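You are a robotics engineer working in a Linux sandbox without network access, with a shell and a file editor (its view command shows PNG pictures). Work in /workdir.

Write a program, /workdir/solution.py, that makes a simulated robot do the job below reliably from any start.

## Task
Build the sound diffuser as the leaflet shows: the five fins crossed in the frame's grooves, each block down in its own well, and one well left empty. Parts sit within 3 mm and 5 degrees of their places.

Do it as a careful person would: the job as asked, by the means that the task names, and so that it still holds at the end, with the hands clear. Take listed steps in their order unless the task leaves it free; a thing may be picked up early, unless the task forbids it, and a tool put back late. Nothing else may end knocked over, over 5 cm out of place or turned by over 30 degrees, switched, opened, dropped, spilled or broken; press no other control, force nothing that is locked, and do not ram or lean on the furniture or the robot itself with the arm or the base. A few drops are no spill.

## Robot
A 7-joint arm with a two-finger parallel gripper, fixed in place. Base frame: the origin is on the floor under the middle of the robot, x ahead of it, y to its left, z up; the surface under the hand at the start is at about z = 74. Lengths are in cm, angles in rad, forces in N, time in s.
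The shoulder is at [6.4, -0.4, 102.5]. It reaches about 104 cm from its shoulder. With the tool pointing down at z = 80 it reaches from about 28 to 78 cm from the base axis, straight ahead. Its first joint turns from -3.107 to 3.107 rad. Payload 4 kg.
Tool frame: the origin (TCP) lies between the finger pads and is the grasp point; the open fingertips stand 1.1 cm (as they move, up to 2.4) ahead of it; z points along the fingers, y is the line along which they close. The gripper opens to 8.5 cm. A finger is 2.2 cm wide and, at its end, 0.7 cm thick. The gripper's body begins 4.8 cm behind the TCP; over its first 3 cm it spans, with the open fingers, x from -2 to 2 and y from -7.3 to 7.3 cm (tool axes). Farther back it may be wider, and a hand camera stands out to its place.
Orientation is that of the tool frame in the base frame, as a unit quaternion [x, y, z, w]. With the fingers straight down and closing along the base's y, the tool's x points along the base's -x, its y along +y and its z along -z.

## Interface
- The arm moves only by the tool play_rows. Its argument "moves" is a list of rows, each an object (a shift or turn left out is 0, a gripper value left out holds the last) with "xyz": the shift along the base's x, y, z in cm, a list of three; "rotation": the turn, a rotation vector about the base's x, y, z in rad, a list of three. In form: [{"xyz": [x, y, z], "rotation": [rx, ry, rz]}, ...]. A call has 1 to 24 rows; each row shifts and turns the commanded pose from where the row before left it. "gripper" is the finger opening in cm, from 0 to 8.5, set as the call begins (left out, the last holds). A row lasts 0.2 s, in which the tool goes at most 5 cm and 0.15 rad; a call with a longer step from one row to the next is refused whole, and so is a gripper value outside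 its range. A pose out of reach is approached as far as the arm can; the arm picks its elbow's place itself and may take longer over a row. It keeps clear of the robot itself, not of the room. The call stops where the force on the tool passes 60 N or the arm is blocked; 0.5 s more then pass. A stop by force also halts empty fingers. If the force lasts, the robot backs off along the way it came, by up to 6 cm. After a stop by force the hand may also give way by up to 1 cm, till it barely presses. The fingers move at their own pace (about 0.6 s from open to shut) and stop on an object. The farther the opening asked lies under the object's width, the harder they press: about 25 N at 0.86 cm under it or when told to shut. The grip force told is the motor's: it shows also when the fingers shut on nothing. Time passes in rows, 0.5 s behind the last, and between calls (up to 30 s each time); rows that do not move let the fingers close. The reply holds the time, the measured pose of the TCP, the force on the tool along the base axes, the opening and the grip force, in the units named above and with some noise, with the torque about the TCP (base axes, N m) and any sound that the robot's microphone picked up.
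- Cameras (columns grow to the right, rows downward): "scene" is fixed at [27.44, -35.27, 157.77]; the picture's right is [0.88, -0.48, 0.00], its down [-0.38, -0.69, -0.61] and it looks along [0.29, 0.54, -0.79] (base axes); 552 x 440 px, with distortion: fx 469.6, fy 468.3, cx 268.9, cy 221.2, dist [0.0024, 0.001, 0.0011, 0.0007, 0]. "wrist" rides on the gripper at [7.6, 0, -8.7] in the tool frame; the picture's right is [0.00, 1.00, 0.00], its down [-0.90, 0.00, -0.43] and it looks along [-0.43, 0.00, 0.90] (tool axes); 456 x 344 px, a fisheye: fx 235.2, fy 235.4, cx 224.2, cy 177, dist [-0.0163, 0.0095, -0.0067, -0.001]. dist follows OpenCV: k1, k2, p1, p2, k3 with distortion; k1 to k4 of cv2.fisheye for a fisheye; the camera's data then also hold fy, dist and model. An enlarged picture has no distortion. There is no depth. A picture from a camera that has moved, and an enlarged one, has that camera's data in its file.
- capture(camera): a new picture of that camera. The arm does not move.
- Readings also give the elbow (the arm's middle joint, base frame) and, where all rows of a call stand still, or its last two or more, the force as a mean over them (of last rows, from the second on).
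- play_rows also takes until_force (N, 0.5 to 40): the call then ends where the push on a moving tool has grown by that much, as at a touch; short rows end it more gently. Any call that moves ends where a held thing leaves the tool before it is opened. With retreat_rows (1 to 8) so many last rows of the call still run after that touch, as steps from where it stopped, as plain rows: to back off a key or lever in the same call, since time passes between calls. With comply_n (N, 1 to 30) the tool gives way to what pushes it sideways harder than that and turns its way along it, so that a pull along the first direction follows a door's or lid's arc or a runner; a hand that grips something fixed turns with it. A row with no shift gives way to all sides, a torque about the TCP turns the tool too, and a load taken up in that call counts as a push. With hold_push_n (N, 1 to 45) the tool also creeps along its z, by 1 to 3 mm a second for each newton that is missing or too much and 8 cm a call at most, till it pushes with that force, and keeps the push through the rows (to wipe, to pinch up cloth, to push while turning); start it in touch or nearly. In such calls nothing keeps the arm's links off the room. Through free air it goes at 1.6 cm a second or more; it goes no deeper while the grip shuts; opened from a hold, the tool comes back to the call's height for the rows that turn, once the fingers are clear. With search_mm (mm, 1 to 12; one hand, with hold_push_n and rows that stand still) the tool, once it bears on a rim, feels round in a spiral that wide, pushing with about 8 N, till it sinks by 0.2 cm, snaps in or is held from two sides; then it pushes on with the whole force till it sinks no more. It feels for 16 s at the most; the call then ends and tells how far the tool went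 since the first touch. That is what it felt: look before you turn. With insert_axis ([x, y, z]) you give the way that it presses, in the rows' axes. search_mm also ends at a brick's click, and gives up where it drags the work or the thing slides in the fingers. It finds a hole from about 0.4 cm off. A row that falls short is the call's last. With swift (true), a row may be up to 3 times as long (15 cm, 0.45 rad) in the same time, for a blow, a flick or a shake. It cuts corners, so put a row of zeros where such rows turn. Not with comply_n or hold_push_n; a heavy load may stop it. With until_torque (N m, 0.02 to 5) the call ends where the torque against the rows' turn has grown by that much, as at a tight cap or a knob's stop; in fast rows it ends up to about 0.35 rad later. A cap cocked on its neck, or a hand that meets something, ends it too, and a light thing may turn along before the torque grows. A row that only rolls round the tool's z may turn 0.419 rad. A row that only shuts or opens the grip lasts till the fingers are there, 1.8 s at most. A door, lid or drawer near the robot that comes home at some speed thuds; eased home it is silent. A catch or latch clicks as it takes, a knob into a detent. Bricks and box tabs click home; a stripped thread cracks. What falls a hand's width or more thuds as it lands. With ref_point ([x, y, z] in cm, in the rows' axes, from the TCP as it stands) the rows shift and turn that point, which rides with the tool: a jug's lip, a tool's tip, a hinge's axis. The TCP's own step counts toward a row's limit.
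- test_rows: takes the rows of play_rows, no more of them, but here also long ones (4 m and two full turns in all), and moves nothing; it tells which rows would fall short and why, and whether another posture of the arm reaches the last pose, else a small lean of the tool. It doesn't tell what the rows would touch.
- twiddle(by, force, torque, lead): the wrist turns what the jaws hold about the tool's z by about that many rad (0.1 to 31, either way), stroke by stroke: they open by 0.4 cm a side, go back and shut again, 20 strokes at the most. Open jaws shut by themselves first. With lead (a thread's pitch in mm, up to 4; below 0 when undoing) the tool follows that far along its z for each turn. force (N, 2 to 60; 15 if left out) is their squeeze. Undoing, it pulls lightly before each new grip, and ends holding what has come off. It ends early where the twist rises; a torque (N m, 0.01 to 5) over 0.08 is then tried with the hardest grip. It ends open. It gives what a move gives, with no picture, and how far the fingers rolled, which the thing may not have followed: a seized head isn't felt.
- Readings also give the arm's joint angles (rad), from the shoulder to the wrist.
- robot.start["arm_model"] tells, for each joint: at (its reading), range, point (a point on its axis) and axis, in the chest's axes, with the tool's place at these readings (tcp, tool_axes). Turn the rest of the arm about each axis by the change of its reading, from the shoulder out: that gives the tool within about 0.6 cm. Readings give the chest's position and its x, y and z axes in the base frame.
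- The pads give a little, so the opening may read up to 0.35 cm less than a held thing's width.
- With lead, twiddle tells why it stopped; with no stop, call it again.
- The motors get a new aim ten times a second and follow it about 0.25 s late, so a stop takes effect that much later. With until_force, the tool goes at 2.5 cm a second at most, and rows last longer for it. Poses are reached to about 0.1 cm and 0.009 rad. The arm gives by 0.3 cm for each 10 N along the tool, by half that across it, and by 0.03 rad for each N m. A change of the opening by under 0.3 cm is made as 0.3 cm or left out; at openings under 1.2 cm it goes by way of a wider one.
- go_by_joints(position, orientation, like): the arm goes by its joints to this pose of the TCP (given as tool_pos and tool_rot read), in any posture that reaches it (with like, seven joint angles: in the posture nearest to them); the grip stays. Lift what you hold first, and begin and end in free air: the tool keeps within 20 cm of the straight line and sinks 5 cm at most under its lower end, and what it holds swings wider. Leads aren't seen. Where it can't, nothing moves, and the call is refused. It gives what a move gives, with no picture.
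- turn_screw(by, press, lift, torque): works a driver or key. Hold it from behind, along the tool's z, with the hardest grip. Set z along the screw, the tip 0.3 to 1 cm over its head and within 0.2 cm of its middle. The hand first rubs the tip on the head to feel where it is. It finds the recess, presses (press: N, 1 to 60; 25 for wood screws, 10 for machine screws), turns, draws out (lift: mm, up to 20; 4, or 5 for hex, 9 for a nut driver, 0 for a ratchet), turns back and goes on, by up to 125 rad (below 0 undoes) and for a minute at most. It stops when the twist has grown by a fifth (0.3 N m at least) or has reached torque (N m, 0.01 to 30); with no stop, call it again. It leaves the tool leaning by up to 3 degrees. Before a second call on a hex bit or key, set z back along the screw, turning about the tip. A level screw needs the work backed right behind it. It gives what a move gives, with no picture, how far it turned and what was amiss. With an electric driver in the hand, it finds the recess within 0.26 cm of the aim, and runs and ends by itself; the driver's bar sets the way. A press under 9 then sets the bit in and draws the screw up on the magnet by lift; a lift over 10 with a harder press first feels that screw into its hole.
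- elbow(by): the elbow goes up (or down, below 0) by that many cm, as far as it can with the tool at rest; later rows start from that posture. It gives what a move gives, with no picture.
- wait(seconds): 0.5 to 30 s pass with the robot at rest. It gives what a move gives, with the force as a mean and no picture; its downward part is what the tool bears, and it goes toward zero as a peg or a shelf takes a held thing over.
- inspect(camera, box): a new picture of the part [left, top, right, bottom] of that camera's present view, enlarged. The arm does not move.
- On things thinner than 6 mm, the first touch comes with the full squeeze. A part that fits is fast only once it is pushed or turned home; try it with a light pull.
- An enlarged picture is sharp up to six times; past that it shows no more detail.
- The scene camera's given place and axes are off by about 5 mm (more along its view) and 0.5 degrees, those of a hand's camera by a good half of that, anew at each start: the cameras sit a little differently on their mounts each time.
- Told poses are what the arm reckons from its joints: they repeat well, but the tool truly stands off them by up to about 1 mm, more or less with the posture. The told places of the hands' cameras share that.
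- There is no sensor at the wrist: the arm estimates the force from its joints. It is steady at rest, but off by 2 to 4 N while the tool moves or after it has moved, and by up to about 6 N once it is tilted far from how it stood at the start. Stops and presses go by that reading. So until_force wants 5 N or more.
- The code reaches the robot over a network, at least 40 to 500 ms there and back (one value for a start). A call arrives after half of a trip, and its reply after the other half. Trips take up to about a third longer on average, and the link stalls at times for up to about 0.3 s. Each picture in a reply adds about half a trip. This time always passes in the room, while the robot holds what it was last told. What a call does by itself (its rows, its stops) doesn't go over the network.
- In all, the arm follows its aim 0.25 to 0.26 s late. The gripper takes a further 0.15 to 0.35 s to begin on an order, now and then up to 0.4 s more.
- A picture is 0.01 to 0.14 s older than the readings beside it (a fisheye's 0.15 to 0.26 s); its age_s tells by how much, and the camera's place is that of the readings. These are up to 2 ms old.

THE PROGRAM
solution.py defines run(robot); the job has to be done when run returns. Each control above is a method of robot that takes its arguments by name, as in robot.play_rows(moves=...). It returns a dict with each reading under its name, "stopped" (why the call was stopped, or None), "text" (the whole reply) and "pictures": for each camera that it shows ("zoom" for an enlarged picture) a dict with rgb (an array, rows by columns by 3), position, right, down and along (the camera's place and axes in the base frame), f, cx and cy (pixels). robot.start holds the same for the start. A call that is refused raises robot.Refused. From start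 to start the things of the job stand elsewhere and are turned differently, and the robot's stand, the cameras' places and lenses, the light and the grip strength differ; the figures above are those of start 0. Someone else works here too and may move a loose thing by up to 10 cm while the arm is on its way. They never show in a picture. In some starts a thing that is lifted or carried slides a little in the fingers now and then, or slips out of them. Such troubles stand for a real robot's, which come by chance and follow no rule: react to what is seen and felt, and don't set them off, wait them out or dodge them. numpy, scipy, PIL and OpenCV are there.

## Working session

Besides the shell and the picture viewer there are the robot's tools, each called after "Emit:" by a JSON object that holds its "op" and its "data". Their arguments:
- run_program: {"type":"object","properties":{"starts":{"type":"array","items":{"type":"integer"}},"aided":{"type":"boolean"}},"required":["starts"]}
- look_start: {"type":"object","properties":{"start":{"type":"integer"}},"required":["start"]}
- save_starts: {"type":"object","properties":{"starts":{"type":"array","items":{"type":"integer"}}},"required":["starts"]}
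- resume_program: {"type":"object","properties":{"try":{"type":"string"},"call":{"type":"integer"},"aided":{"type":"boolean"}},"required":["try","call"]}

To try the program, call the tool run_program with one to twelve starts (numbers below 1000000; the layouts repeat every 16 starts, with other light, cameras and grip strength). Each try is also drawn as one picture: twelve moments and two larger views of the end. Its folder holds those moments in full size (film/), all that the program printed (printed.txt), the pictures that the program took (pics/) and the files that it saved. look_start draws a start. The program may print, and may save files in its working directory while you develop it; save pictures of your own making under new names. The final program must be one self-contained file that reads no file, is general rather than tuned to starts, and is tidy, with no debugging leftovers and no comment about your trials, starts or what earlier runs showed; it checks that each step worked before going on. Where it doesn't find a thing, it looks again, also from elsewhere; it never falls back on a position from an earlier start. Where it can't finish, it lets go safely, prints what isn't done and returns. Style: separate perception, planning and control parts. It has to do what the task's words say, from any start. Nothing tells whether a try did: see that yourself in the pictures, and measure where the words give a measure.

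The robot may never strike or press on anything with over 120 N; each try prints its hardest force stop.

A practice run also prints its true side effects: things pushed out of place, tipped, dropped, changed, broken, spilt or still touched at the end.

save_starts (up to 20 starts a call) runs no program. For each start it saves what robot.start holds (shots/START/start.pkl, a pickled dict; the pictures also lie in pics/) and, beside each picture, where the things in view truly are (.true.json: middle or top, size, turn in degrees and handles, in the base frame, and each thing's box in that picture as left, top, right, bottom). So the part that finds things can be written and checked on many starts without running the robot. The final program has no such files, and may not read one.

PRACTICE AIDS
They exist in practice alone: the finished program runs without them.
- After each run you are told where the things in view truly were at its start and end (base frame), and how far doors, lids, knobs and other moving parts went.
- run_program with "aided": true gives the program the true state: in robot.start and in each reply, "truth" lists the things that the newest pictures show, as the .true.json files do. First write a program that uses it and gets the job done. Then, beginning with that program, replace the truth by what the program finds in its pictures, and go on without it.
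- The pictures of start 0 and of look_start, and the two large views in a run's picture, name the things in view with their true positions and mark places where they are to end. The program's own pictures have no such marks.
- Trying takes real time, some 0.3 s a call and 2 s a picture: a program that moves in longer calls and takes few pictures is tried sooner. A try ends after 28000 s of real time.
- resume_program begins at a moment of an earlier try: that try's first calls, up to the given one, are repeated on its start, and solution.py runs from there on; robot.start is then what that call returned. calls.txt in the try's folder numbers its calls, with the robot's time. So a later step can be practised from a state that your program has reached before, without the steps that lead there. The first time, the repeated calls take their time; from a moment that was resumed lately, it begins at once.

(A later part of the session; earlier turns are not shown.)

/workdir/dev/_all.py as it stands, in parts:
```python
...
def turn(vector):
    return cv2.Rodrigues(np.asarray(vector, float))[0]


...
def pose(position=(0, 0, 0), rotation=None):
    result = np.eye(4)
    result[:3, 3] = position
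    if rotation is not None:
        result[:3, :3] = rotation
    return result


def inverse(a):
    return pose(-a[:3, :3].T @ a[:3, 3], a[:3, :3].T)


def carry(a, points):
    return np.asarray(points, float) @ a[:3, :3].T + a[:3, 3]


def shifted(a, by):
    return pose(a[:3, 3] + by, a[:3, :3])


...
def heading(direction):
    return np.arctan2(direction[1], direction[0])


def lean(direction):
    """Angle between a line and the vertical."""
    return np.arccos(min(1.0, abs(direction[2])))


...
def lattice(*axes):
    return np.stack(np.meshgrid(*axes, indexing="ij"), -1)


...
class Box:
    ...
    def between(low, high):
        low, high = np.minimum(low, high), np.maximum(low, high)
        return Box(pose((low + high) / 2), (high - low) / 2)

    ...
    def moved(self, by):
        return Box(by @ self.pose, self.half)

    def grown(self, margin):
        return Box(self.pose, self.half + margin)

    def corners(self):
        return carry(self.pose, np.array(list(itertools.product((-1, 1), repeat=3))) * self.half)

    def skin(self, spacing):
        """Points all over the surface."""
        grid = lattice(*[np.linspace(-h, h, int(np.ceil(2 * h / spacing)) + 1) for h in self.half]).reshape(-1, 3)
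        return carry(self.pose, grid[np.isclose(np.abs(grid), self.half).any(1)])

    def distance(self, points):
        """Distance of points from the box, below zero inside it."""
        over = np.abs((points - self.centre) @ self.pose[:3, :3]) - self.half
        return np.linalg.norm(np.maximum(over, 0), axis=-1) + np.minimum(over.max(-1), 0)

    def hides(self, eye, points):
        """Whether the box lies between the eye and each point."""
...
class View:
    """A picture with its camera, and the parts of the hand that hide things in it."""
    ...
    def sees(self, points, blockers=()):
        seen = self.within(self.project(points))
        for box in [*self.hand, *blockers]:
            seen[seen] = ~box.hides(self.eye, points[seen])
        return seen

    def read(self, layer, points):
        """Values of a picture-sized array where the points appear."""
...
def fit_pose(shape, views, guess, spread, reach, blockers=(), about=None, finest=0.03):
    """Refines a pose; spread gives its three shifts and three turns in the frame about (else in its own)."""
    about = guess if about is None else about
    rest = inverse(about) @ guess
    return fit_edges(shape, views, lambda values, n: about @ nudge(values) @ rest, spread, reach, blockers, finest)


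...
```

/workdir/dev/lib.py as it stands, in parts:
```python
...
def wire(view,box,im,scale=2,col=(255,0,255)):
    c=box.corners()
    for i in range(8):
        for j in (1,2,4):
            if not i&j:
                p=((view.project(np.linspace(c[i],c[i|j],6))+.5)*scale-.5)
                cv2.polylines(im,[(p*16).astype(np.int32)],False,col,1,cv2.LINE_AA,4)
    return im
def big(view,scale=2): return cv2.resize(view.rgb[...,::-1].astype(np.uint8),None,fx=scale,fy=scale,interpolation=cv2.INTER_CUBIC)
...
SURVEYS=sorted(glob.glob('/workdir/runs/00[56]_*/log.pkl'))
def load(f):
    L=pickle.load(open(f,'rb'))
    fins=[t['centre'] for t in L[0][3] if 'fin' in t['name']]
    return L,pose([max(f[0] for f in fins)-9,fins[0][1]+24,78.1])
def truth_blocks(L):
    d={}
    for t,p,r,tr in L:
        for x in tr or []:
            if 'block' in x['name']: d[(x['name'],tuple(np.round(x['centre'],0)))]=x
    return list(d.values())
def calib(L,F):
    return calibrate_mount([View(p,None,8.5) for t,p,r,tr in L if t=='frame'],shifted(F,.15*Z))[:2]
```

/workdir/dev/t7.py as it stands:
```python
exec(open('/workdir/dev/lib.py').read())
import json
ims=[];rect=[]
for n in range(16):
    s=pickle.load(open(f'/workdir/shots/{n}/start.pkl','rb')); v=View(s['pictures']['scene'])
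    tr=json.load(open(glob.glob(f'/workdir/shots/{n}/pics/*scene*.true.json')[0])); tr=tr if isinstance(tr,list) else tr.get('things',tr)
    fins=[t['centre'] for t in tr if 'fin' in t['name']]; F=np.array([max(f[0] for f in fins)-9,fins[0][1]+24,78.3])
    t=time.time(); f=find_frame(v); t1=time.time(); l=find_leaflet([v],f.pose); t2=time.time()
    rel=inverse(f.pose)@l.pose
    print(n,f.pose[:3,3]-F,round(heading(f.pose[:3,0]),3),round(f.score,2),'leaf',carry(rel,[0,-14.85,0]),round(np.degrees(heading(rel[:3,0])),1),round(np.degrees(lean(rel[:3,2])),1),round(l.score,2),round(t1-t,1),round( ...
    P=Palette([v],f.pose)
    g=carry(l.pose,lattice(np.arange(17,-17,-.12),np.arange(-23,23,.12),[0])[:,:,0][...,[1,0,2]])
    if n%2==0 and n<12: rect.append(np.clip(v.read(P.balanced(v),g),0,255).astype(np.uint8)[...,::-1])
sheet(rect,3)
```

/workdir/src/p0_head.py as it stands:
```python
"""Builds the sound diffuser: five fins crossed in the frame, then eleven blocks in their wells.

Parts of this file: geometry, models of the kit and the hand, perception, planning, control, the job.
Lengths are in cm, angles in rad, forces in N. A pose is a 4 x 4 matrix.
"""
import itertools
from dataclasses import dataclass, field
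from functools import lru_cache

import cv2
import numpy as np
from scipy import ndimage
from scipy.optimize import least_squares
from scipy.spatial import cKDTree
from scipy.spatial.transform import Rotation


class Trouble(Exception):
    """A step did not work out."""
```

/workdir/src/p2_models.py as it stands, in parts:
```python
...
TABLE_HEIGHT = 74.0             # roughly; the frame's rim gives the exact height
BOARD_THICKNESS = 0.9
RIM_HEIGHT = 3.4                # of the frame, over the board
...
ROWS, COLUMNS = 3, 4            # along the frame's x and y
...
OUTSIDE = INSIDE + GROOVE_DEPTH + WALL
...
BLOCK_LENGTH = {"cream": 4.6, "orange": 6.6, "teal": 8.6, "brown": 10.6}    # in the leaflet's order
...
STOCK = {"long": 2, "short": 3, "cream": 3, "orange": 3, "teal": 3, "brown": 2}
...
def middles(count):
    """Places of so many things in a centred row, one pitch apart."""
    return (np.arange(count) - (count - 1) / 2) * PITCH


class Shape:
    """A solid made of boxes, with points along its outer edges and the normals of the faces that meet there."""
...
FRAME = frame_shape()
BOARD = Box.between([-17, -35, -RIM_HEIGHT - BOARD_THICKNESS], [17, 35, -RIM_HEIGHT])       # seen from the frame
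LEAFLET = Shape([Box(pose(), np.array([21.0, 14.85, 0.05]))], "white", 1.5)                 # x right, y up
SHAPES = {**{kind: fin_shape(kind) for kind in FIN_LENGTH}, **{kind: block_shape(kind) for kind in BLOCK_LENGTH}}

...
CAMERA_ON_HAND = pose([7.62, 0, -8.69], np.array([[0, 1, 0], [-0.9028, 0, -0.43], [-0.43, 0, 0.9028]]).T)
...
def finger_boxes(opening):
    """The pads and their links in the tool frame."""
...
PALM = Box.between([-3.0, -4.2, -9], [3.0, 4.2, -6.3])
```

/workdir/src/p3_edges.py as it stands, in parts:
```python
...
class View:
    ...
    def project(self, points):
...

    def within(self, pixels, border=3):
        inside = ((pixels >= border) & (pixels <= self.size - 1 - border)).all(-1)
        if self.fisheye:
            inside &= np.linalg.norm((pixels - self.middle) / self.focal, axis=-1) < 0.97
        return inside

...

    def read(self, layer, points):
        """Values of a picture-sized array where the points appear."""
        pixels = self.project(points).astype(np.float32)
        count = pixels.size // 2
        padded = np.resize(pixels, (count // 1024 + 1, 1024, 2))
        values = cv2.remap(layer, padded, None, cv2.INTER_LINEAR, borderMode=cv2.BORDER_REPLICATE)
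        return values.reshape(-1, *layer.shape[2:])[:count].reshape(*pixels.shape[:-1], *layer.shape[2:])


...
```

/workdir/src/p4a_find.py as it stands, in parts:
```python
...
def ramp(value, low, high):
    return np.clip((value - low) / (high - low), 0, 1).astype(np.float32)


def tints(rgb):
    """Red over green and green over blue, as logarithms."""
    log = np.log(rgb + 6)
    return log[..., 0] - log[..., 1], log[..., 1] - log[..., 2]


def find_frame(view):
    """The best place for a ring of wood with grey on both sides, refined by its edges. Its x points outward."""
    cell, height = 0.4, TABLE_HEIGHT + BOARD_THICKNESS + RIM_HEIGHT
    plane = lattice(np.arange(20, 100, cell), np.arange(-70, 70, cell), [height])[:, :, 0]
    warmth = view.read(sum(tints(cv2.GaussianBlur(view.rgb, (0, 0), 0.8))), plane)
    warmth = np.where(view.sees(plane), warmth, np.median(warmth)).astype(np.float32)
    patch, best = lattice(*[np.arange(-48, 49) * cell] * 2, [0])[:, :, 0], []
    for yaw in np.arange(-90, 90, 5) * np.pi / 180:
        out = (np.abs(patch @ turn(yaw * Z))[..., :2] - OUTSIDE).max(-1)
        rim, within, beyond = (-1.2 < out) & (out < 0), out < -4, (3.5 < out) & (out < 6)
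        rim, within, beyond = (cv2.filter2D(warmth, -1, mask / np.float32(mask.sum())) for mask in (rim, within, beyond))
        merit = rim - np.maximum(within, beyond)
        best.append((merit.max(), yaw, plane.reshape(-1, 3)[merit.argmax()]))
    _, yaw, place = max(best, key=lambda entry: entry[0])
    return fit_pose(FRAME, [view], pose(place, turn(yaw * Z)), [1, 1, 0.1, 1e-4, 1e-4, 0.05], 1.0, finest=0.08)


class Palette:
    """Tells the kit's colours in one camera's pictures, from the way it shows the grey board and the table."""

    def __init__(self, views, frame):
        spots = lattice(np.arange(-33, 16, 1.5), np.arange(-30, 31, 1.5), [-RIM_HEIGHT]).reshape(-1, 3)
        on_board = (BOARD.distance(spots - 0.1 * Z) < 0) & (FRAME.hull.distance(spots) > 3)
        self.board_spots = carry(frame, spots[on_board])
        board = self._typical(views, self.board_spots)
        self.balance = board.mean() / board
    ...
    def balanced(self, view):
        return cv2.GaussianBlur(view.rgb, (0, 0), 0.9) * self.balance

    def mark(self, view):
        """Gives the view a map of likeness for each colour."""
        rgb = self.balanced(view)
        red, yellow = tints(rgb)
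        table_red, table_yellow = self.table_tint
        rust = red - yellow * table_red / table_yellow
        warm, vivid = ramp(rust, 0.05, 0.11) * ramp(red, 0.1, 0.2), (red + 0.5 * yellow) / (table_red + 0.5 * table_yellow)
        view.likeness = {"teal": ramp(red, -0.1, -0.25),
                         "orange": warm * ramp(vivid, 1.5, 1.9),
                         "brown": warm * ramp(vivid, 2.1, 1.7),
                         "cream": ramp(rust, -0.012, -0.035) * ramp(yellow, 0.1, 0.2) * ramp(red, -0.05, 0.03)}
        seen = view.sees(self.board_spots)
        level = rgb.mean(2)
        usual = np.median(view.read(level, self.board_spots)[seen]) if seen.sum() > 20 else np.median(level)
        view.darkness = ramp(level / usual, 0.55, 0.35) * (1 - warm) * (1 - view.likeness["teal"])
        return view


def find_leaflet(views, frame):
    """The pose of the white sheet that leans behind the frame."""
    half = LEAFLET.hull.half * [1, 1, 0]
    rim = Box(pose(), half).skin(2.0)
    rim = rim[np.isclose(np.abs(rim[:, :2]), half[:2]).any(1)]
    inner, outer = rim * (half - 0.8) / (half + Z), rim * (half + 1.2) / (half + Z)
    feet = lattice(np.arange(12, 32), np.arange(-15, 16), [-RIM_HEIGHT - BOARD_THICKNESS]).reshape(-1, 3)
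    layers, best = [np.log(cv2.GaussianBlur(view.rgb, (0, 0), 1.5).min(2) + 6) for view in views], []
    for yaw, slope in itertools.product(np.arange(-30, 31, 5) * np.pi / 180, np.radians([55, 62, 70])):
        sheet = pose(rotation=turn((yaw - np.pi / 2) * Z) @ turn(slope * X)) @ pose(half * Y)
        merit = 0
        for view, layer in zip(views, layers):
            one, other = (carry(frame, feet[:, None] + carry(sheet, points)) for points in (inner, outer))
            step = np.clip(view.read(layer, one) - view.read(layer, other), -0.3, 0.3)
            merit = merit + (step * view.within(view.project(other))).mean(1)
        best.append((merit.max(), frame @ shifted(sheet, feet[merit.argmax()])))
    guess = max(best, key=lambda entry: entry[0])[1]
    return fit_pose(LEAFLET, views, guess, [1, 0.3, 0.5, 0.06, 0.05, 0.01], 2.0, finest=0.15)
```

```bash
cd /workdir; python3 - <<'E'
s=open('/workdir/src/p4a_find.py').read()
a=s.index('def find_frame'); b=s.index('class Palette')
s=s[:a]+'''def find_frame(view):
    """Looks for a ring of wood with grey on both sides, and refines it by its edges. Its x points outward."""
    cell, middle = 0.4, RIM_HEIGHT / 2
    plane = lattice(np.arange(20, 100, cell), np.arange(-70, 70, cell), [TABLE_HEIGHT + BOARD_THICKNESS + middle])[:, :, 0]
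    warmth, seen = view.read(sum(tints(cv2.GaussianBlur(view.rgb, (0, 0), 0.8))), plane), view.sees(plane)
    wood = np.percentile(warmth[seen], 75)
    woody = np.where(seen, ramp(np.abs(warmth - wood), 0.45, 0.15), 0.5).astype(np.float32)
    patch, guesses = lattice(*[np.arange(-48, 49) * cell] * 2, [0])[:, :, 0], []
    for yaw in np.radians(np.arange(-90, 90, 5)):
        out = (np.abs(patch @ turn(yaw * Z))[..., :2] - OUTSIDE).max(-1)
        rim, within, beyond = (cv2.filter2D(woody, -1, mask / np.float32(mask.sum()))
                               for mask in ((-1.2 < out) & (out < 0), out < -3, (2 < out) & (out < 5)))
        merit = rim - 0.6 * within - 0.6 * beyond
        guesses.append((merit.max(), pose(plane.reshape(-1, 3)[merit.argmax()] + middle * Z, turn(yaw * Z))))
    guess = max(guesses, key=lambda entry: entry[0])[1]
    fits = [fit_pose(FRAME, [view], shifted(guess, by), [1, 1, 0.3, 1e-4, 1e-4, 0.05], 0.8, finest=0.08)
            for by in 0.7 * np.array([0 * X, X, Y, -X, -Y])]
    return max(fits, key=lambda fit: fit.score)


'''+s[b:]
open('/workdir/src/p4a_find.py','w').write(s)
E
python3 dev/t7.py
```

```text
0 [-1.086  0.109 -0.841] 0.013 0.82 leaf [18.251 -2.288 -3.758] -89.1 59.9 0.72 0.6 0.6
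1 [ 0.461 -0.191 -0.26 ] -0.009 0.78 leaf [18.387  0.721 -3.904] -89.5 60.4 0.75 0.6 0.6
2 [ 0.186 -1.737 -0.513] -0.002 0.72 leaf [18.18  -0.004 -3.925] -90.7 60.6 0.71 0.6 0.6
3 [-0.041 -0.363 -1.544] 0.004 0.76 leaf [18.127  0.056 -4.089] -90.6 59.6 0.74 0.6 0.6
4 [ 0.654 -1.062 -1.527] -0.011 0.77 leaf [20.548  0.819 -4.859] -91.0 60.7 0.78 0.6 0.5
5 [ 0.195 -0.938 -0.954] -0.006 0.53 leaf [18.332  0.964 -4.056] -90.3 60.5 0.75 0.5 0.5
6 [ 1.384 -1.114 -0.021] 0.006 0.78 leaf [19.939 -3.982 -4.594] -93.2 58.6 0.6 0.6 0.5
7 [-0.685  1.46   0.289] 0.004 0.75 leaf [18.18   0.012 -3.783] -88.1 58.7 0.65 0.5 0.6
8 [-1.009 -1.336 -0.766] -0.007 0.76 leaf [17.513  0.625 -2.821] -90.2 58.6 0.78 0.5 0.6
9 [-0.389 -0.181  0.058] 0.004 0.79 leaf [18.395 -0.148 -3.959] -91.0 60.4 0.74 0.6 0.6
10 [1.953 1.73  0.553] -0.002 0.55 leaf [19.329 -1.454 -3.959] -89.0 60.6 0.74 0.6 0.6
11 [ 0.592 -0.392 -1.128] -0.005 0.79 leaf [18.281 -0.076 -4.018] -90.5 60.5 0.73 0.6 0.6
12 [ 0.892  0.602 -1.04 ] 0.002 0.81 leaf [18.292  0.027 -3.87 ] -89.4 60.5 0.77 0.6 0.6
13 [ 0.605 -0.425 -0.728] 0.003 0.76 leaf [18.241 -0.066 -3.811] -90.6 60.3 0.72 0.5 0.5
14 [ 0.101 -0.299 -0.611] 0.007 0.75 leaf [18.368 -0.17  -4.076] -91.0 60.4 0.7 0.6 0.5
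15 [ 0.059  0.659 -1.057] 0.002 0.81 leaf [18.13  -0.027 -3.904] -89.2 60.4 0.72 0.6 0.6
```

View /workdir/pics/a.png

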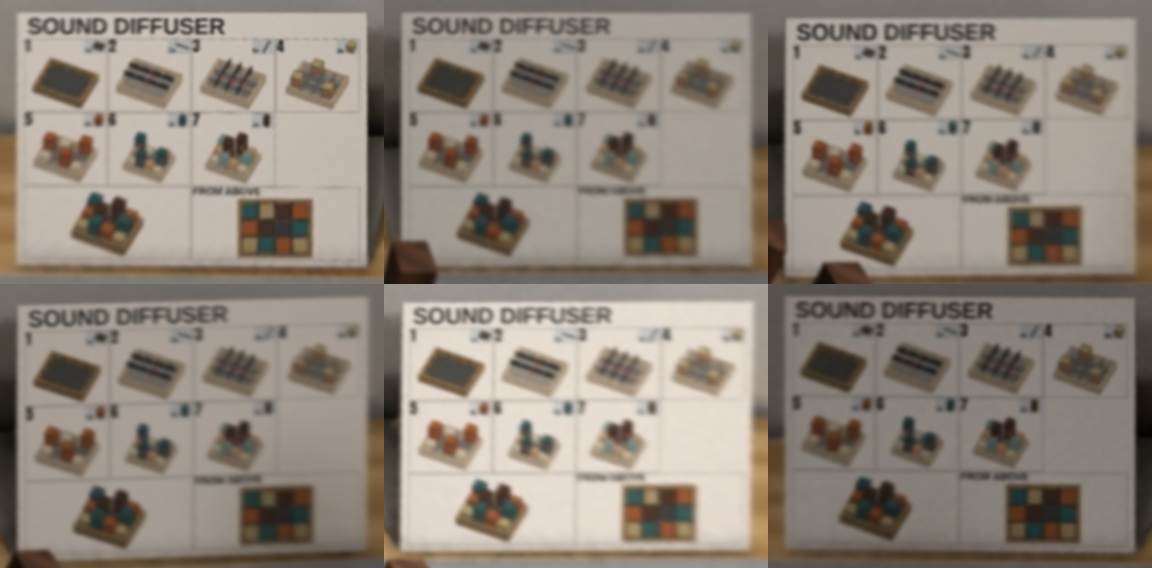

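```bash
cd /workdir; python3 - <<'E'
s=open('/workdir/src/p4a_find.py').read()
s=s.replace('''    return fit_pose(LEAFLET, views, guess, [1, 0.3, 0.5, 0.06, 0.05, 0.01], 2.0, finest=0.15)
''','''    return fit_pose(LEAFLET, views, guess, [1, 0.3, 0.5, 0.06, 0.05, 0.01], 2.0, finest=0.15)


def read_plan(view, palette, leaflet):
    """What goes in each well (row, column) by the leaflet's drawing from above; None if that is not legible."""
    cell = 0.15
    sheet = lattice(np.arange(-20, 20, cell), np.arange(-16, 14, cell), [0])[:, :, 0]
    rgb = view.read(palette.balanced(view), carry(leaflet, sheet))
    rgb = rgb / np.percentile(rgb.mean(2), 80)
    out = np.abs(lattice(*[np.arange(-40, 41) * cell] * 2)) - OUTSIDE[::-1] * DRAWING_SCALE
    inner, outer = (cv2.filter2D(rgb.mean(2), -1, mask / np.float32(mask.sum()))
                    for mask in (out.max(-1) < 0, (0 < out.max(-1)) & (out.max(-1) < 0.6)))
    middle = sheet.reshape(-1, 3)[(outer - inner).argmax()]
    wells = lattice(middles(ROWS), -middles(COLUMNS), [0]).reshape(-1, 3)[:, [1, 0, 2]] * DRAWING_SCALE
    spots = carry(leaflet, middle + wells[:, None] + lattice(*[[-0.3, 0, 0.3]] * 2, [0]).reshape(-1, 3))
    colours = view.read(palette.balanced(view), spots).mean(1)
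    seen = np.column_stack([*tints(colours), np.log(colours.mean(1) / np.median(colours.mean(1)))])
    print(seen.T)
''')
open('/workdir/src/p4a_find.py','w').write(s)
s=open('/workdir/src/p2_models.py').read()
s=s.replace('''SHAPES = {''','''DRAWING_SCALE = 0.445           # of the frame in the leaflet's drawing from above
SHAPES = {''')
open('/workdir/src/p2_models.py','w').write(s)
E
cat > dev/t8.py <<'E'
exec(open('/workdir/dev/lib.py').read())
np.set_printoptions(precision=2)
C={}
for f in SURVEYS:
    L,F=load(f); C[f]=calib(L,F)
pickle.dump(C,open('/workdir/dev/calib.pkl','wb'))
for f in SURVEYS[:4]:
    L,F=load(f); mount,F=C[f]
    W=[View(p,mount,8.5) for t,p,r,tr in L if t in('leaflet',)]
    P=Palette([View(p,mount,8.5) for t,p,r,tr in L if t in('blocks','home')],F)
    l=find_leaflet(W,F); rel=inverse(F)@l.pose
    print(f,carry(rel,[0,-14.85,0]),round(np.degrees(heading(rel[:3,0])),1),round(np.degrees(lean(rel[:3,2])),1),round(l.score,2),P.table_tint)
    read_plan(W[0],P,l.pose)
    v=View(L[-1][1]); fr=find_frame(v).pose; l=find_leaflet([v],fr); read_plan(v,Palette([v],fr),l.pose)
E
python3 dev/t8.py
```

```text
/workdir/runs/005_start10/log.pkl [28.96  6.2  -5.67] -88.0 58.6 0.44 (np.float32(0.2091713), np.float32(0.34243298))
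[[ 0.18  0.13  0.2   0.1   0.06  0.02  0.01  0.07  0.12  0.18  0.07  0.15]
 [ 0.25  0.18  0.29  0.12  0.1   0.03  0.04  0.1   0.12  0.25  0.1   0.21]
 [ 0.34  0.02  0.11  0.6  -0.08 -0.09 -0.11 -0.1   0.6  -0.02 -0.12  0.24]]
[[ 0.16  0.58 -0.5   0.15 -0.51  0.03  0.33  0.57  0.59  0.36  0.16 -0.49]
 [ 0.34  0.55  0.01  0.33  0.01  0.06  0.19  0.56  0.57  0.19  0.32  0.  ]
 [ 0.45  0.06 -0.14  0.49 -0.13 -0.36 -0.41  0.13  0.11 -0.4   0.52 -0.07]]
/workdir/runs/006_start1/log.pkl [28.91 11.15 -5.12] -88.5 57.3 0.41 (np.float32(0.20368671), np.float32(0.35256338))
[[ 0.08  0.15  0.16  0.13  0.07  0.08  0.19  0.16  0.16  0.07  0.08  0.17]
 [ 0.13  0.15  0.18  0.15  0.08  0.1   0.21  0.18  0.22  0.06  0.11  0.22]
 [ 0.11 -0.25 -0.21 -0.03  0.68  0.03 -0.35 -0.33  0.67  0.68  0.04 -0.4 ]]
[[ 0.16  0.57 -0.49  0.15 -0.52  0.03  0.34  0.57  0.58  0.33  0.14 -0.5 ]
 [ 0.34  0.55 -0.    0.31  0.01  0.03  0.19  0.54  0.58  0.21  0.32 -0.  ]
 [ 0.38  0.04 -0.15  0.46 -0.16 -0.32 -0.39  0.15  0.09 -0.38  0.51 -0.04]]
/workdir/runs/006_start11/log.pkl [27.77 10.19 -5.07] -89.5 58.0 0.37 (np.float32(0.2106266), np.float32(0.35653782))
[[ 0.06  0.12  0.12  0.14  0.11  0.07  0.1   0.15  0.06  0.05  0.08  0.1 ]
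 [ 0.07  0.15  0.21  0.18  0.14  0.07  0.12  0.21  0.09  0.09  0.07  0.15]
 [ 0.74 -0.54 -0.59 -0.55  0.48  0.32 -0.43 -0.65  0.35  0.29  0.33 -0.41]]
[[ 0.13  0.19  0.22  0.13  0.06  0.1  -0.18  0.12  0.11  0.24  0.23  0.13]
 [ 0.19  0.33  0.31  0.18  0.2   0.14  0.08  0.27  0.09  0.17  0.16  0.1 ]
 [ 0.32  0.1  -0.12  0.22 -0.28 -0.37 -0.33  0.33  0.66 -0.53 -0.51  0.62]]
/workdir/runs/006_start13/log.pkl [28.3   9.24 -4.72] -87.6 56.1 0.41 (np.float32(0.2131362), np.float32(0.35569668))
[[ 0.11  0.11  0.14  0.09  0.28  0.26  0.3   0.09  0.54  0.08  0.13  0.43]
 [ 0.16  0.18  0.17  0.13  0.21  0.19  0.23  0.16  0.47  0.11  0.18  0.32]
 [ 0.12  0.07 -0.08  0.14 -0.39 -0.36 -0.42  0.18 -0.39  0.21  0.08 -0.42]]
[[ 0.15  0.52 -0.39  0.16 -0.37  0.04  0.32  0.51  0.53  0.37  0.14 -0.38]
 [ 0.32  0.46  0.03  0.31  0.03  0.05  0.19  0.49  0.52  0.22  0.3   0.04]
 [ 0.38  0.05 -0.15  0.45 -0.13 -0.32 -0.37  0.15  0.08 -0.38  0.46 -0.05]]
```

```bash
cd /workdir; python3 - <<'E'
s=open('/workdir/src/p4a_find.py').read()
a=s.index('def find_leaflet')
s=s[:a]+'''def find_leaflet(views, frame):
    """The white sheet that leans behind the frame, told by its border and by its dark drawing from above."""
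    def border(box, margin):
        flat = Box(box.pose, (box.half + margin) * [1, 1, 0])
        count = np.linspace(-1, 1, 12)[:, None]
        return carry(flat.pose, np.concatenate([(count * a + side * b) * flat.half
                                                for a, b in ((X, Y), (Y, X)) for side in (-1, 1)]))

    paper, drawing = LEAFLET.boxes
    light = np.concatenate([border(paper, -0.8), border(drawing, 0.7)])
    dark = np.concatenate([border(paper, 1.2), border(drawing, -0.9)])
    feet = lattice(np.arange(12, 32), np.arange(-15, 16), [-RIM_HEIGHT - 0.5]).reshape(-1, 3)
    layers, guesses = [np.log(cv2.GaussianBlur(view.rgb, (0, 0), 1.5).min(2) + 6) for view in views], []
    for yaw, slope in itertools.product(np.radians(np.arange(-30, 31, 5)), np.radians([53, 60, 67])):
        sheet = pose(rotation=turn((yaw - np.pi / 2) * Z) @ turn(slope * X)) @ pose(paper.half * Y)
        one, other = (carry(frame, feet[:, None] + carry(sheet, points)) for points in (light, dark))
        merit = sum((np.clip(view.read(layer, one) - view.read(layer, other), -0.8, 0.8) * view.read(view.clear, other)).mean(1)
                    for view, layer in zip(views, layers))
        guesses.append((merit.max(), frame @ shifted(sheet, feet[merit.argmax()])))
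    guess = max(guesses, key=lambda entry: entry[0])[1]
    return fit_pose(LEAFLET, views, guess, [1, 0.3, 0.5, 0.06, 0.05, 0.005], 1.2, finest=0.12)


def read_plan(view, palette, leaflet):
    """The block for each well (row, column) by the leaflet's drawing from above; None if that is not legible."""
    drawing = LEAFLET.boxes[1]
    wells = list(itertools.product(range(ROWS), range(COLUMNS)))
    cells = np.array([[-middles(COLUMNS)[column], middles(ROWS)[row], 0] for row, column in wells])
    spots = cells[:, None] + lattice(*[[-0.7, 0, 0.7]] * 2, [0]).reshape(-1, 3)
    spots = carry(leaflet @ drawing.pose, spots * drawing.half[0] / OUTSIDE[1])
    seen = np.column_stack(tints(view.read(palette.balanced(view), spots).mean(1)))
    names = [colour for colour in BLOCK_LENGTH for _ in range(STOCK[colour])] + ["empty"]
    misfit = np.linalg.norm(seen[:, None] - [PRINTED_TINTS[name] for name in names], axis=2)
    chosen = linear_sum_assignment(misfit)[1]
    if not view.sees(spots.reshape(-1, 3)).all() or (misfit[range(len(wells)), chosen] > misfit.min(1) + 0.03).any():
        return None
    return {well: names[n] for well, n in zip(wells, chosen) if names[n] != "empty"}
'''
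s=s.replace('''        view.darkness = ramp(level / usual, 0.55, 0.35) * (1 - warm) * (1 - view.likeness["teal"])''','''        view.likeness["dark"] = ramp(level / usual, 0.55, 0.35) * (1 - warm) * (1 - view.likeness["teal"])''')
open('/workdir/src/p4a_find.py','w').write(s)
s=open('/workdir/src/p2_models.py').read()
s=s.replace('''DRAWING_SCALE = 0.445           # of the frame in the leaflet's drawing from above
''','')
s=s.replace('''LEAFLET = Shape([Box(pose(), np.array([21.0, 14.85, 0.05]))], "white", 1.5)                 # x right, y up
''','''LEAFLET = Shape([Box.between([-21, -14.85, -0.1], [21, 14.85, 0]),          # the sheet, x to the right and y up
                 Box.between([5.7, -13.7, 0], [14.45, -6.9, 0.06])], "white", 1.0)      # its drawing from above
PRINTED_TINTS = {"cream": (0.15, 0.32), "orange": (0.55, 0.52), "teal": (-0.45, 0.0), "brown": (0.34, 0.2),
                 "empty": (0.03, 0.05)}
''')
open('/workdir/src/p2_models.py','w').write(s)
s=open('/workdir/src/p0_head.py').read()
s=s.replace('import least_squares','import linear_sum_assignment').replace('import lru_cache','import cached_property, lru_cache')
open('/workdir/src/p0_head.py','w').write(s)
s=open('/workdir/src/p3_edges.py').read()
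a=s.index('    def within('); b=s.index('    def read(')
s=s[:a]+'''    def realign(self, seen, true):
        """Moves the camera so that what it showed at one pose lies at another."""
        change = true @ inverse(seen)
        self.camera, self.hand = change @ self.camera, [box.moved(change) for box in self.hand]
        self.eye = self.camera[:3, 3]
        return self

    def within(self, pixels, border=3):
        inside = ((pixels >= border) & (pixels <= self.size - 1 - border)).all(-1)
        if self.fisheye:
            inside &= np.linalg.norm((pixels - self.middle) / self.focal, axis=-1) < 0.97
        return inside

    def sees(self, points, blockers=()):
        seen = self.within(self.project(points))
        for box in [*self.hand, *blockers]:
            seen[seen] = ~box.hides(self.eye, points[seen])
        return seen

    @cached_property
    def clear(self):
        """A map that is 1 where the picture shows the room and not the hand."""
        clear = self.within(lattice(*map(np.arange, self.size)).swapaxes(0, 1)).astype(np.float32).copy()
        for box in self.hand:
            cv2.fillConvexPoly(clear, cv2.convexHull(self.project(box.grown(0.2).skin(2.0)).astype(np.int32)), 0)
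        return clear

'''+s[b:]
open('/workdir/src/p3_edges.py','w').write(s)
E
cat > src/p4b_parts.py <<'E'


# ======================================================================================================
# Perception: the loose parts
# ======================================================================================================

@dataclass(eq=False)
class Part:
    kind: str
    pose: np.ndarray
    score: float = 1.0

    @property
    def shape(self):
        return SHAPES[self.kind]

    @property
    def box(self):
        return self.shape.hull.moved(self.pose)


class Volume:
    """The space over the table in small cubes, with how much all views agree that a cube has each colour."""

    CELL = 0.6
    LOW, HIGH = np.array([-42, -48, 0.3 - RIM_HEIGHT - BOARD_THICKNESS]), np.array([34, 66, 13])

    def __init__(self, views, frame, known):
        self.frame = frame
        self.points = carry(frame, lattice(*[np.arange(a, b, self.CELL) for a, b in zip(self.LOW, self.HIGH)])).astype(np.float32)
        names = [*BLOCK_LENGTH, "dark"]
        total = 0
        for view in views:
            layers = np.dstack([view.likeness[name] for name in names])
            layers = np.dstack([layers, 1 - layers.max(2), np.ones_like(view.clear)]) * view.clear[..., None]
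            column, row = np.clip(view.project(self.points) + 0.5, 0, view.size - 1).astype(int).transpose(3, 0, 1, 2)
            total = total + layers[row, column]
        plain, count = total[..., -2], np.maximum(total[..., -1], 3)
        self.colour = {name: np.clip((total[..., n] - plain) / count, 0, 1) for n, name in enumerate(names)}
        for box in known:
            self.forget(box.grown(0.5))

    def forget(self, box, names=None):
        near = tuple(slice(max(0, a), max(0, b + 1)) for a, b in zip(*np.sort(self._index(box.corners()), 0)[[0, -1]]))
        outside = box.distance(self.points[near]) > 0
        for name in names or self.colour:
            self.colour[name][near] *= outside

    def _index(self, points):
        return np.round((carry(inverse(self.frame), points) - self.LOW) / self.CELL).astype(int)

    def sample(self, name, points):
        values = ndimage.map_coordinates(self.colour[name], self._index(points).reshape(-1, 3).T, order=0)
        return values.reshape(points.shape[:-1])


BLOCK_TURNS = np.array([turn(2 * np.pi * n / count * Z) @ turn(np.radians(tilt) * Y) @ turn(spin * np.pi / 8 * Z)
                        for tilt, count, share in ((0, 1, 1), (18, 8, 1), (45, 12, 1), (70, 16, 1), (90, 24, 0.5))
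                        for n in range(int(count * share)) for spin in range(4)])


def block_guesses(volume, colour, around, count=6):
    """Unlike poses near a point in which a block fills cubes of its colour and leaves none just outside."""
    box = SHAPES[colour].hull
    inner, outer = box.grown(-0.5).skin(1.5), box.grown(0.8).skin(2.4)
    merits, places = [], around + lattice(*[np.arange(-2, 3) * 0.9] * 3).reshape(-1, 3)
    for rotation in BLOCK_TURNS:
        filled, spilt = (volume.sample(colour, places[:, None] + points @ rotation.T).mean(1) for points in (inner, outer))
        merits.append(filled - spilt)
    guesses = []
    for n in np.argsort(-np.max(merits, 1)):
        guess = pose(places[merits[n].argmax()], BLOCK_TURNS[n])
        if all(np.abs(guess[:3, :3].T @ other[:3, :3]).max(1).min() < 0.93 or abs(guess[:3, 2] @ other[:3, 2]) < 0.9
               for other in guesses):
            guesses.append(guess)
        if len(guesses) == count:
            break
    return guesses


def best_fit(kind, views, guesses, blockers, spread, reach):
    fits = [fit_pose(SHAPES[kind], views, guess, spread, reach, blockers, finest=0.06) for guess in guesses]
    best = max(fits, key=lambda fit: fit.score * fit.count / (fit.count + 20))
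    return Part(kind, best.pose, best.score if best.count > 25 else 0.0)


def find_blocks(volume, views, wanted, known):
    """Up to so many blocks of each colour; known are the boxes of other things that may hide them."""
    found, spread = [], [1, 1, 1, 0.2, 0.2, 0.2]
    for colour in sorted(wanted, key=BLOCK_LENGTH.get, reverse=True):
        core, ring = (ndimage.uniform_filter(volume.colour[colour], size) for size in (5, 15))
        promise, good = core - ring, 0
        for _ in range(wanted[colour] + 6):
            if good == wanted[colour] or promise.max() < 0.1:
                break
            around, blockers = volume.points.reshape(-1, 3)[promise.argmax()], known + [part.box for part in found]
            part = best_fit(colour, views, block_guesses(volume, colour, around), blockers, spread, 1.2)
            variants = [part.pose @ pose(rotation=turn(axis * np.pi / 2)) for axis in (0 * X, X, Y)]
            slid = [part.pose @ pose(by * Z) for by in (-1.2, 1.2)]
            part = best_fit(colour, views, (variants if colour == "cream" else variants[:1]) + slid, blockers, spread, 0.8)
            promise[np.linalg.norm(volume.points - around, axis=-1) < 3.0] = 0
            if part.score > 0.35 and all(box.distance(part.box.grown(-0.7).skin(1.5)).min() > 0 for box in blockers):
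                promise[part.box.distance(volume.points) < 1.5] = 0
                found.append(part)
                good += 1
    return found
E
cat > dev/t9.py <<'E'
exec(open('/workdir/dev/lib.py').read())
import sys
np.set_printoptions(precision=2)
C=pickle.load(open('/workdir/dev/calib.pkl','rb'))
for f in SURVEYS:
    L,F=load(f); mount,F=C[f]
    W=[View(p,mount,8.5) for t,p,r,tr in L if t in('blocks',)]
    P=Palette(W,F); [P.mark(v) for v in W]
    sv=View(L[-1][1]); fr=find_frame(sv); sv.realign(fit_pose(FRAME,[sv],fr.pose,[1,1,1,.01,.01,.01],.4,finest=.08).pose,F); PS=Palette([sv],F); PS.mark(sv)
    lv=[View(p,mount,8.5) for t,p,r,tr in L if t=='leaflet']
    l=find_leaflet([sv]+lv,F); rel=inverse(F)@l.pose
    pl=[read_plan(sv,PS,l.pose),read_plan(lv[0],P,l.pose)]
    print(f[14:-8],carry(rel,[0,-14.85,0]),round(np.degrees(heading(rel[:3,0])),1),round(np.degrees(lean(rel[:3,2])),1),round(l.score,2),[p and ''.join(p.get((r,c),'.')[0] for r in (2,1,0) for c in (3,2,1,0)) for p in pl])
    t=time.time(); V=Volume(W+[sv],F,[]); t1=time.time()
    B=find_blocks(V,W,{c:STOCK[c] for c in BLOCK_LENGTH},[]); t2=time.time()
    T=[x for x in L[0][3] if 'block' in x['name']]; T=T if len(T)==11 else truth_blocks(L)
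    out=[]
    for b in B:
        x=min([x for x in T if b.kind in x['name']],key=lambda x:np.linalg.norm(b.pose[:3,3]-x['centre']))
        out.append(f"{b.kind[0]}{b.score:.2f} {np.linalg.norm(b.pose[:3,3]-x['centre']):.1f} {np.degrees(lean(b.pose[:3,2])):.0f}/{min(x['tilt'],180-x['tilt'])}")
    print('   ',len(B),round(t1-t,1),round(t2-t1,1),' | '.join(out))
E
python3 dev/t9.py
```

```text
005_start10 [18.65 -0.71 -3.71] -89.5 59.6 0.69 ['tcboob.tctoc', 'tcboob.tctoc']
    11 0.9 10.6 b0.52 0.2 0/0 | b0.47 3.9 3/47 | t0.66 0.2 1/0 | t0.71 0.3 1/0 | t0.64 0.2 0/0 | o0.54 0.2 1/0 | o0.53 0.2 1/0 | o0.54 0.2 1/0 | c0.48 0.1 17/18 | c0.46 0.2 0/0 | c0.40 0.1 1/0
006_start1 [18.26  0.57 -3.71] -89.5 60.0 0.71 ['tcboob.tctoc', 'tcboob.tctoc']
    11 0.8 10.4 b0.56 0.3 1/0 | b0.66 0.3 0/0 | t0.72 0.2 1/0 | t0.73 0.3 1/0 | t0.69 0.2 0/0 | o0.59 0.2 1/0 | o0.61 0.2 1/0 | o0.58 0.2 1/0 | c0.40 0.2 1/0 | c0.41 0.1 0/0 | c0.35 0.2 0/0
006_start11 [17.97  0.1  -3.63] -90.3 60.2 0.68 ['tcboob.tctoc', 'tcboob.tctoc']
    10 0.8 14.8 b0.56 0.1 1/0 | b0.59 0.1 1/0 | t0.64 0.2 1/0 | t0.65 0.1 1/0 | t0.63 0.0 1/0 | o0.44 0.1 1/0 | o0.42 0.1 1/0 | o0.58 0.2 89/90 | c0.36 0.2 1/0 | c0.39 0.2 2/0
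006_start13 [18.18 -0.02 -3.59] -90.5 60.5 0.69 ['tcboob.tctoc', 'tcboob.tctoc']
    11 0.8 10.0 b0.64 0.2 0/0 | b0.42 1.6 9/0 | t0.61 0.2 0/0 | t0.68 0.1 0/0 | t0.68 0.1 1/0 | o0.58 0.1 1/0 | o0.54 0.0 0/0 | o0.56 0.1 0/0 | c0.50 0.1 0/0 | c0.58 0.1 1/0 | c0.54 0.1 0/0
006_start22 [18.31 -2.52 -3.56] -91.2 60.2 0.67 ['tcboob.tctoc', 'tcboob.tctoc']
    11 0.8 9.7 b0.56 0.2 1/0 | b0.50 0.3 5/0 | t0.61 0.2 1/0 | t0.67 0.2 0/0 | t0.66 0.2 1/0 | o0.48 0.2 1/0 | o0.49 0.2 1/0 | o0.47 0.2 1/0 | c0.57 0.2 1/0 | c0.52 0.2 89/90 | c0.51 0.2 0/0
006_start3 [17.85  0.3  -3.54] -90.4 60.4 0.68 ['tcboob.tctoc', 'tcboob.tctoc']
    11 0.8 9.8 b0.48 0.2 1/0 | b0.49 0.3 0/0 | t0.58 0.3 1/0 | t0.66 0.2 1/0 | t0.67 0.3 1/0 | o0.53 0.2 1/0 | o0.60 0.3 0/0 | o0.55 0.3 1/0 | c0.48 0.3 1/0 | c0.54 0.3 89/90 | c0.54 0.3 1/0
006_start4 [18.56  2.5  -3.7 ] -90.2 60.3 0.67 ['tcboob.tctoc', 'tcboob.tctoc']
    11 0.8 9.9 b0.54 0.1 1/0 | b0.46 0.8 1/0 | t0.54 0.1 1/0 | t0.64 0.2 1/0 | t0.61 0.1 1/0 | o0.44 0.2 1/0 | o0.42 0.1 1/0 | o0.59 0.3 1/0 | c0.40 0.2 17/20 | c0.39 0.1 14/15 | c0.39 0.2 0/0
006_start8 [18.    0.15 -3.63] -90.4 60.2 0.67 ['tcboob.tctoc', 'tcboob.tctoc']
    11 0.8 10.4 b0.52 0.2 0/0 | b0.42 77.0 78/0 | t0.64 0.1 1/0 | t0.66 0.2 1/0 | t0.65 0.2 1/0 | o0.50 0.2 1/0 | o0.55 0.2 1/0 | o0.47 0.2 1/0 | c0.37 0.1 20/21 | c0.39 0.2 0/0 | c0.37 0.2 0/0
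006_start9 [18.02  0.12 -3.67] -90.5 60.3 0.69 ['tcboob.tctoc', 'tcboob.tctoc']
    10 1.0 13.3 b0.63 0.1 0/0 | b0.41 66.2 86/0 | t0.69 0.1 1/0 | t0.68 0.1 1/0 | t0.64 0.1 1/0 | o0.46 0.1 1/0 | o0.47 0.1 1/0 | o0.49 0.1 1/0 | c0.42 0.1 1/0 | c0.40 0.0 1/0
```

```bash
cd /workdir; cat > dev/t10.py <<'E'
exec(open('/workdir/dev/lib.py').read())
C=pickle.load(open('/workdir/dev/calib.pkl','rb'))
COL={'teal':(255,255,0),'orange':(0,140,255),'brown':(255,0,255),'cream':(255,255,255),'dark':(0,160,0)}
def lk(v): return np.clip(sum(v.likeness[k][...,None]*np.array(c) for k,c in COL.items())*v.clear[...,None]+40*(1-v.clear[...,None]),0,255).astype(np.uint8)
ims=[]
for f in (SURVEYS[2],SURVEYS[7]):
    L,F=load(f); mount,F=C[f]
    W=[View(p,mount,8.5) for t,p,r,tr in L if t in('blocks',)]
    P=Palette(W,F); [P.mark(v) for v in W]
    sv=View(L[-1][1]); fr=find_frame(sv); sv.realign(fr.pose,F); Palette([sv],F).mark(sv)
    for v in (W[2],W[3],sv): ims.append(big(v,1)[:400,:500])
    for v in (W[2],W[3],sv): ims.append(lk(v)[:400,:500])
sheet(ims,3)
E
python3 dev/t10.py
```

```text
(no output)
```

View /workdir/pics/a.png

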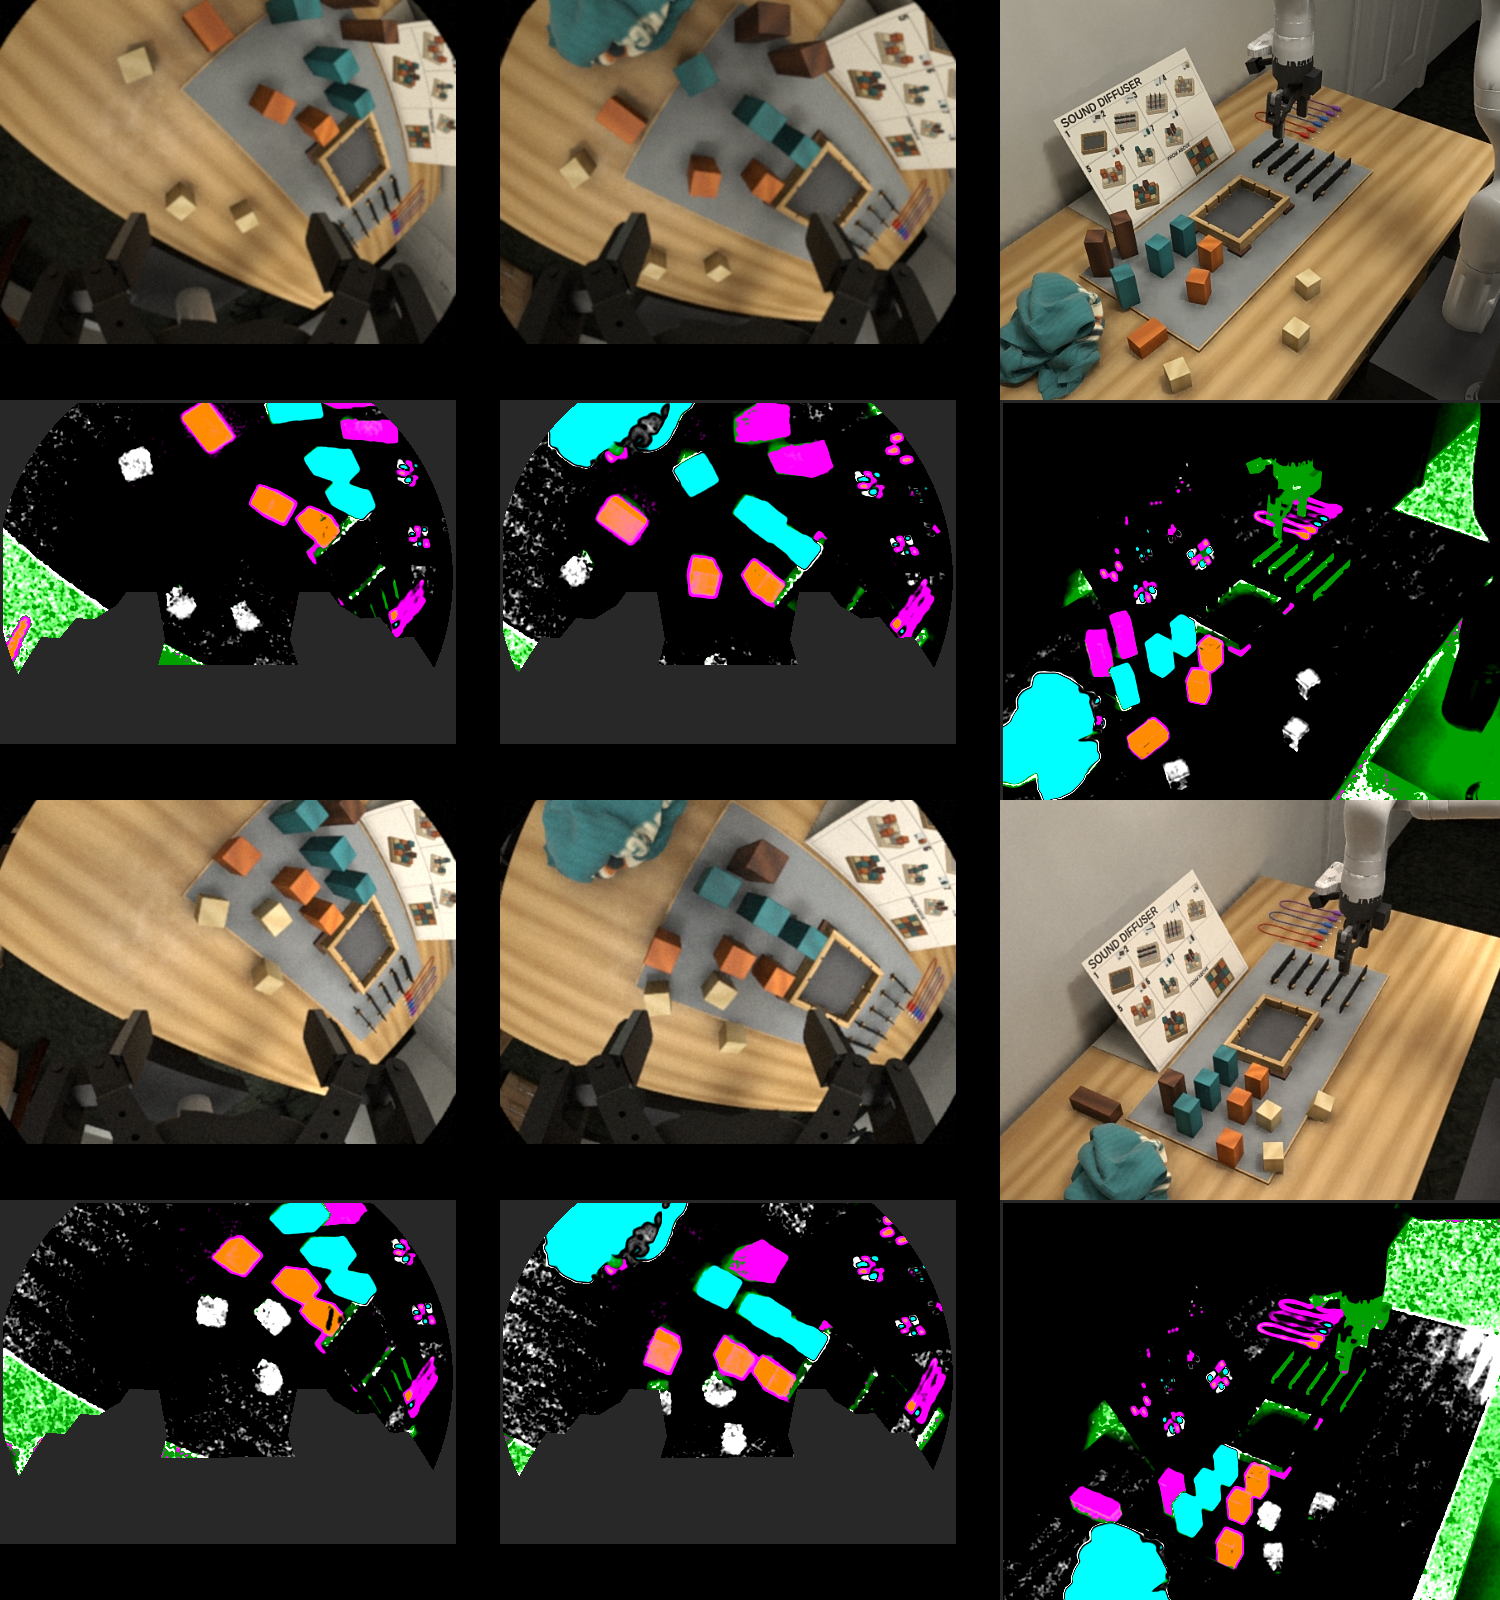

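```bash
cd /workdir; tail -5 runs/007_start0/calls.txt | cut -c1-400; grep -il "left the\|leaves\|slip" runs/007_start0/* 2>/dev/null; cat > dev/t11.py <<'E'
exec(open('/workdir/dev/lib.py').read())
cam=Box(CAMERA_ON_HAND@pose([0,0,-1.3]),np.array([2.3,2.0,1.7]))
B=[PALM,Box.between([-3.9,-3.9,-15],[3.9,3.9,-9]),Box.between([-4.6,-4.6,-36],[4.6,4.6,-15]),cam,Box.between([3,-4.8,-20.5],[9,4.8,-15]),Box.between([-7.5,-2.2,-13],[-3,2.2,-8])]
ims=[]
for n in (5,0,10,13,9,4):
    s=pickle.load(open(f'/workdir/shots/{n}/start.pkl','rb')); v=View(s['pictures']['scene'])
    T=pose(s['tool_pos'],Rotation.from_quat(s['tool_rot']).as_matrix())
    # align on the fingertips roughly: no correction
    im=big(v,3)
    for b,c in zip(B,[(255,0,255),(0,255,0),(255,255,0),(0,0,255),(0,255,255),(255,100,0)]): wire(v,b.moved(T),im,3,c)
    for b in finger_boxes(8.5)[::6]: wire(v,b.moved(T),im,3,(255,255,255))
    c=(v.project(carry(T,[0,0,-10]))*3).astype(int); im=cv2.copyMakeBorder(im,300,300,300,300,0)
    ims.append(cv2.convertScaleAbs(im[c[1]+70:c[1]+530,c[0]+90:c[0]+510],alpha=1.6,beta=10))
sheet(ims,3)
E
python3 dev/t11.py
```

```text
198 284.9 s play_rows
199 286.6 s play_rows
200 289.5 s play_rows
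201 289.7 s inspect
202 289.9 s inspect
runs/007_start0/solution.py
```

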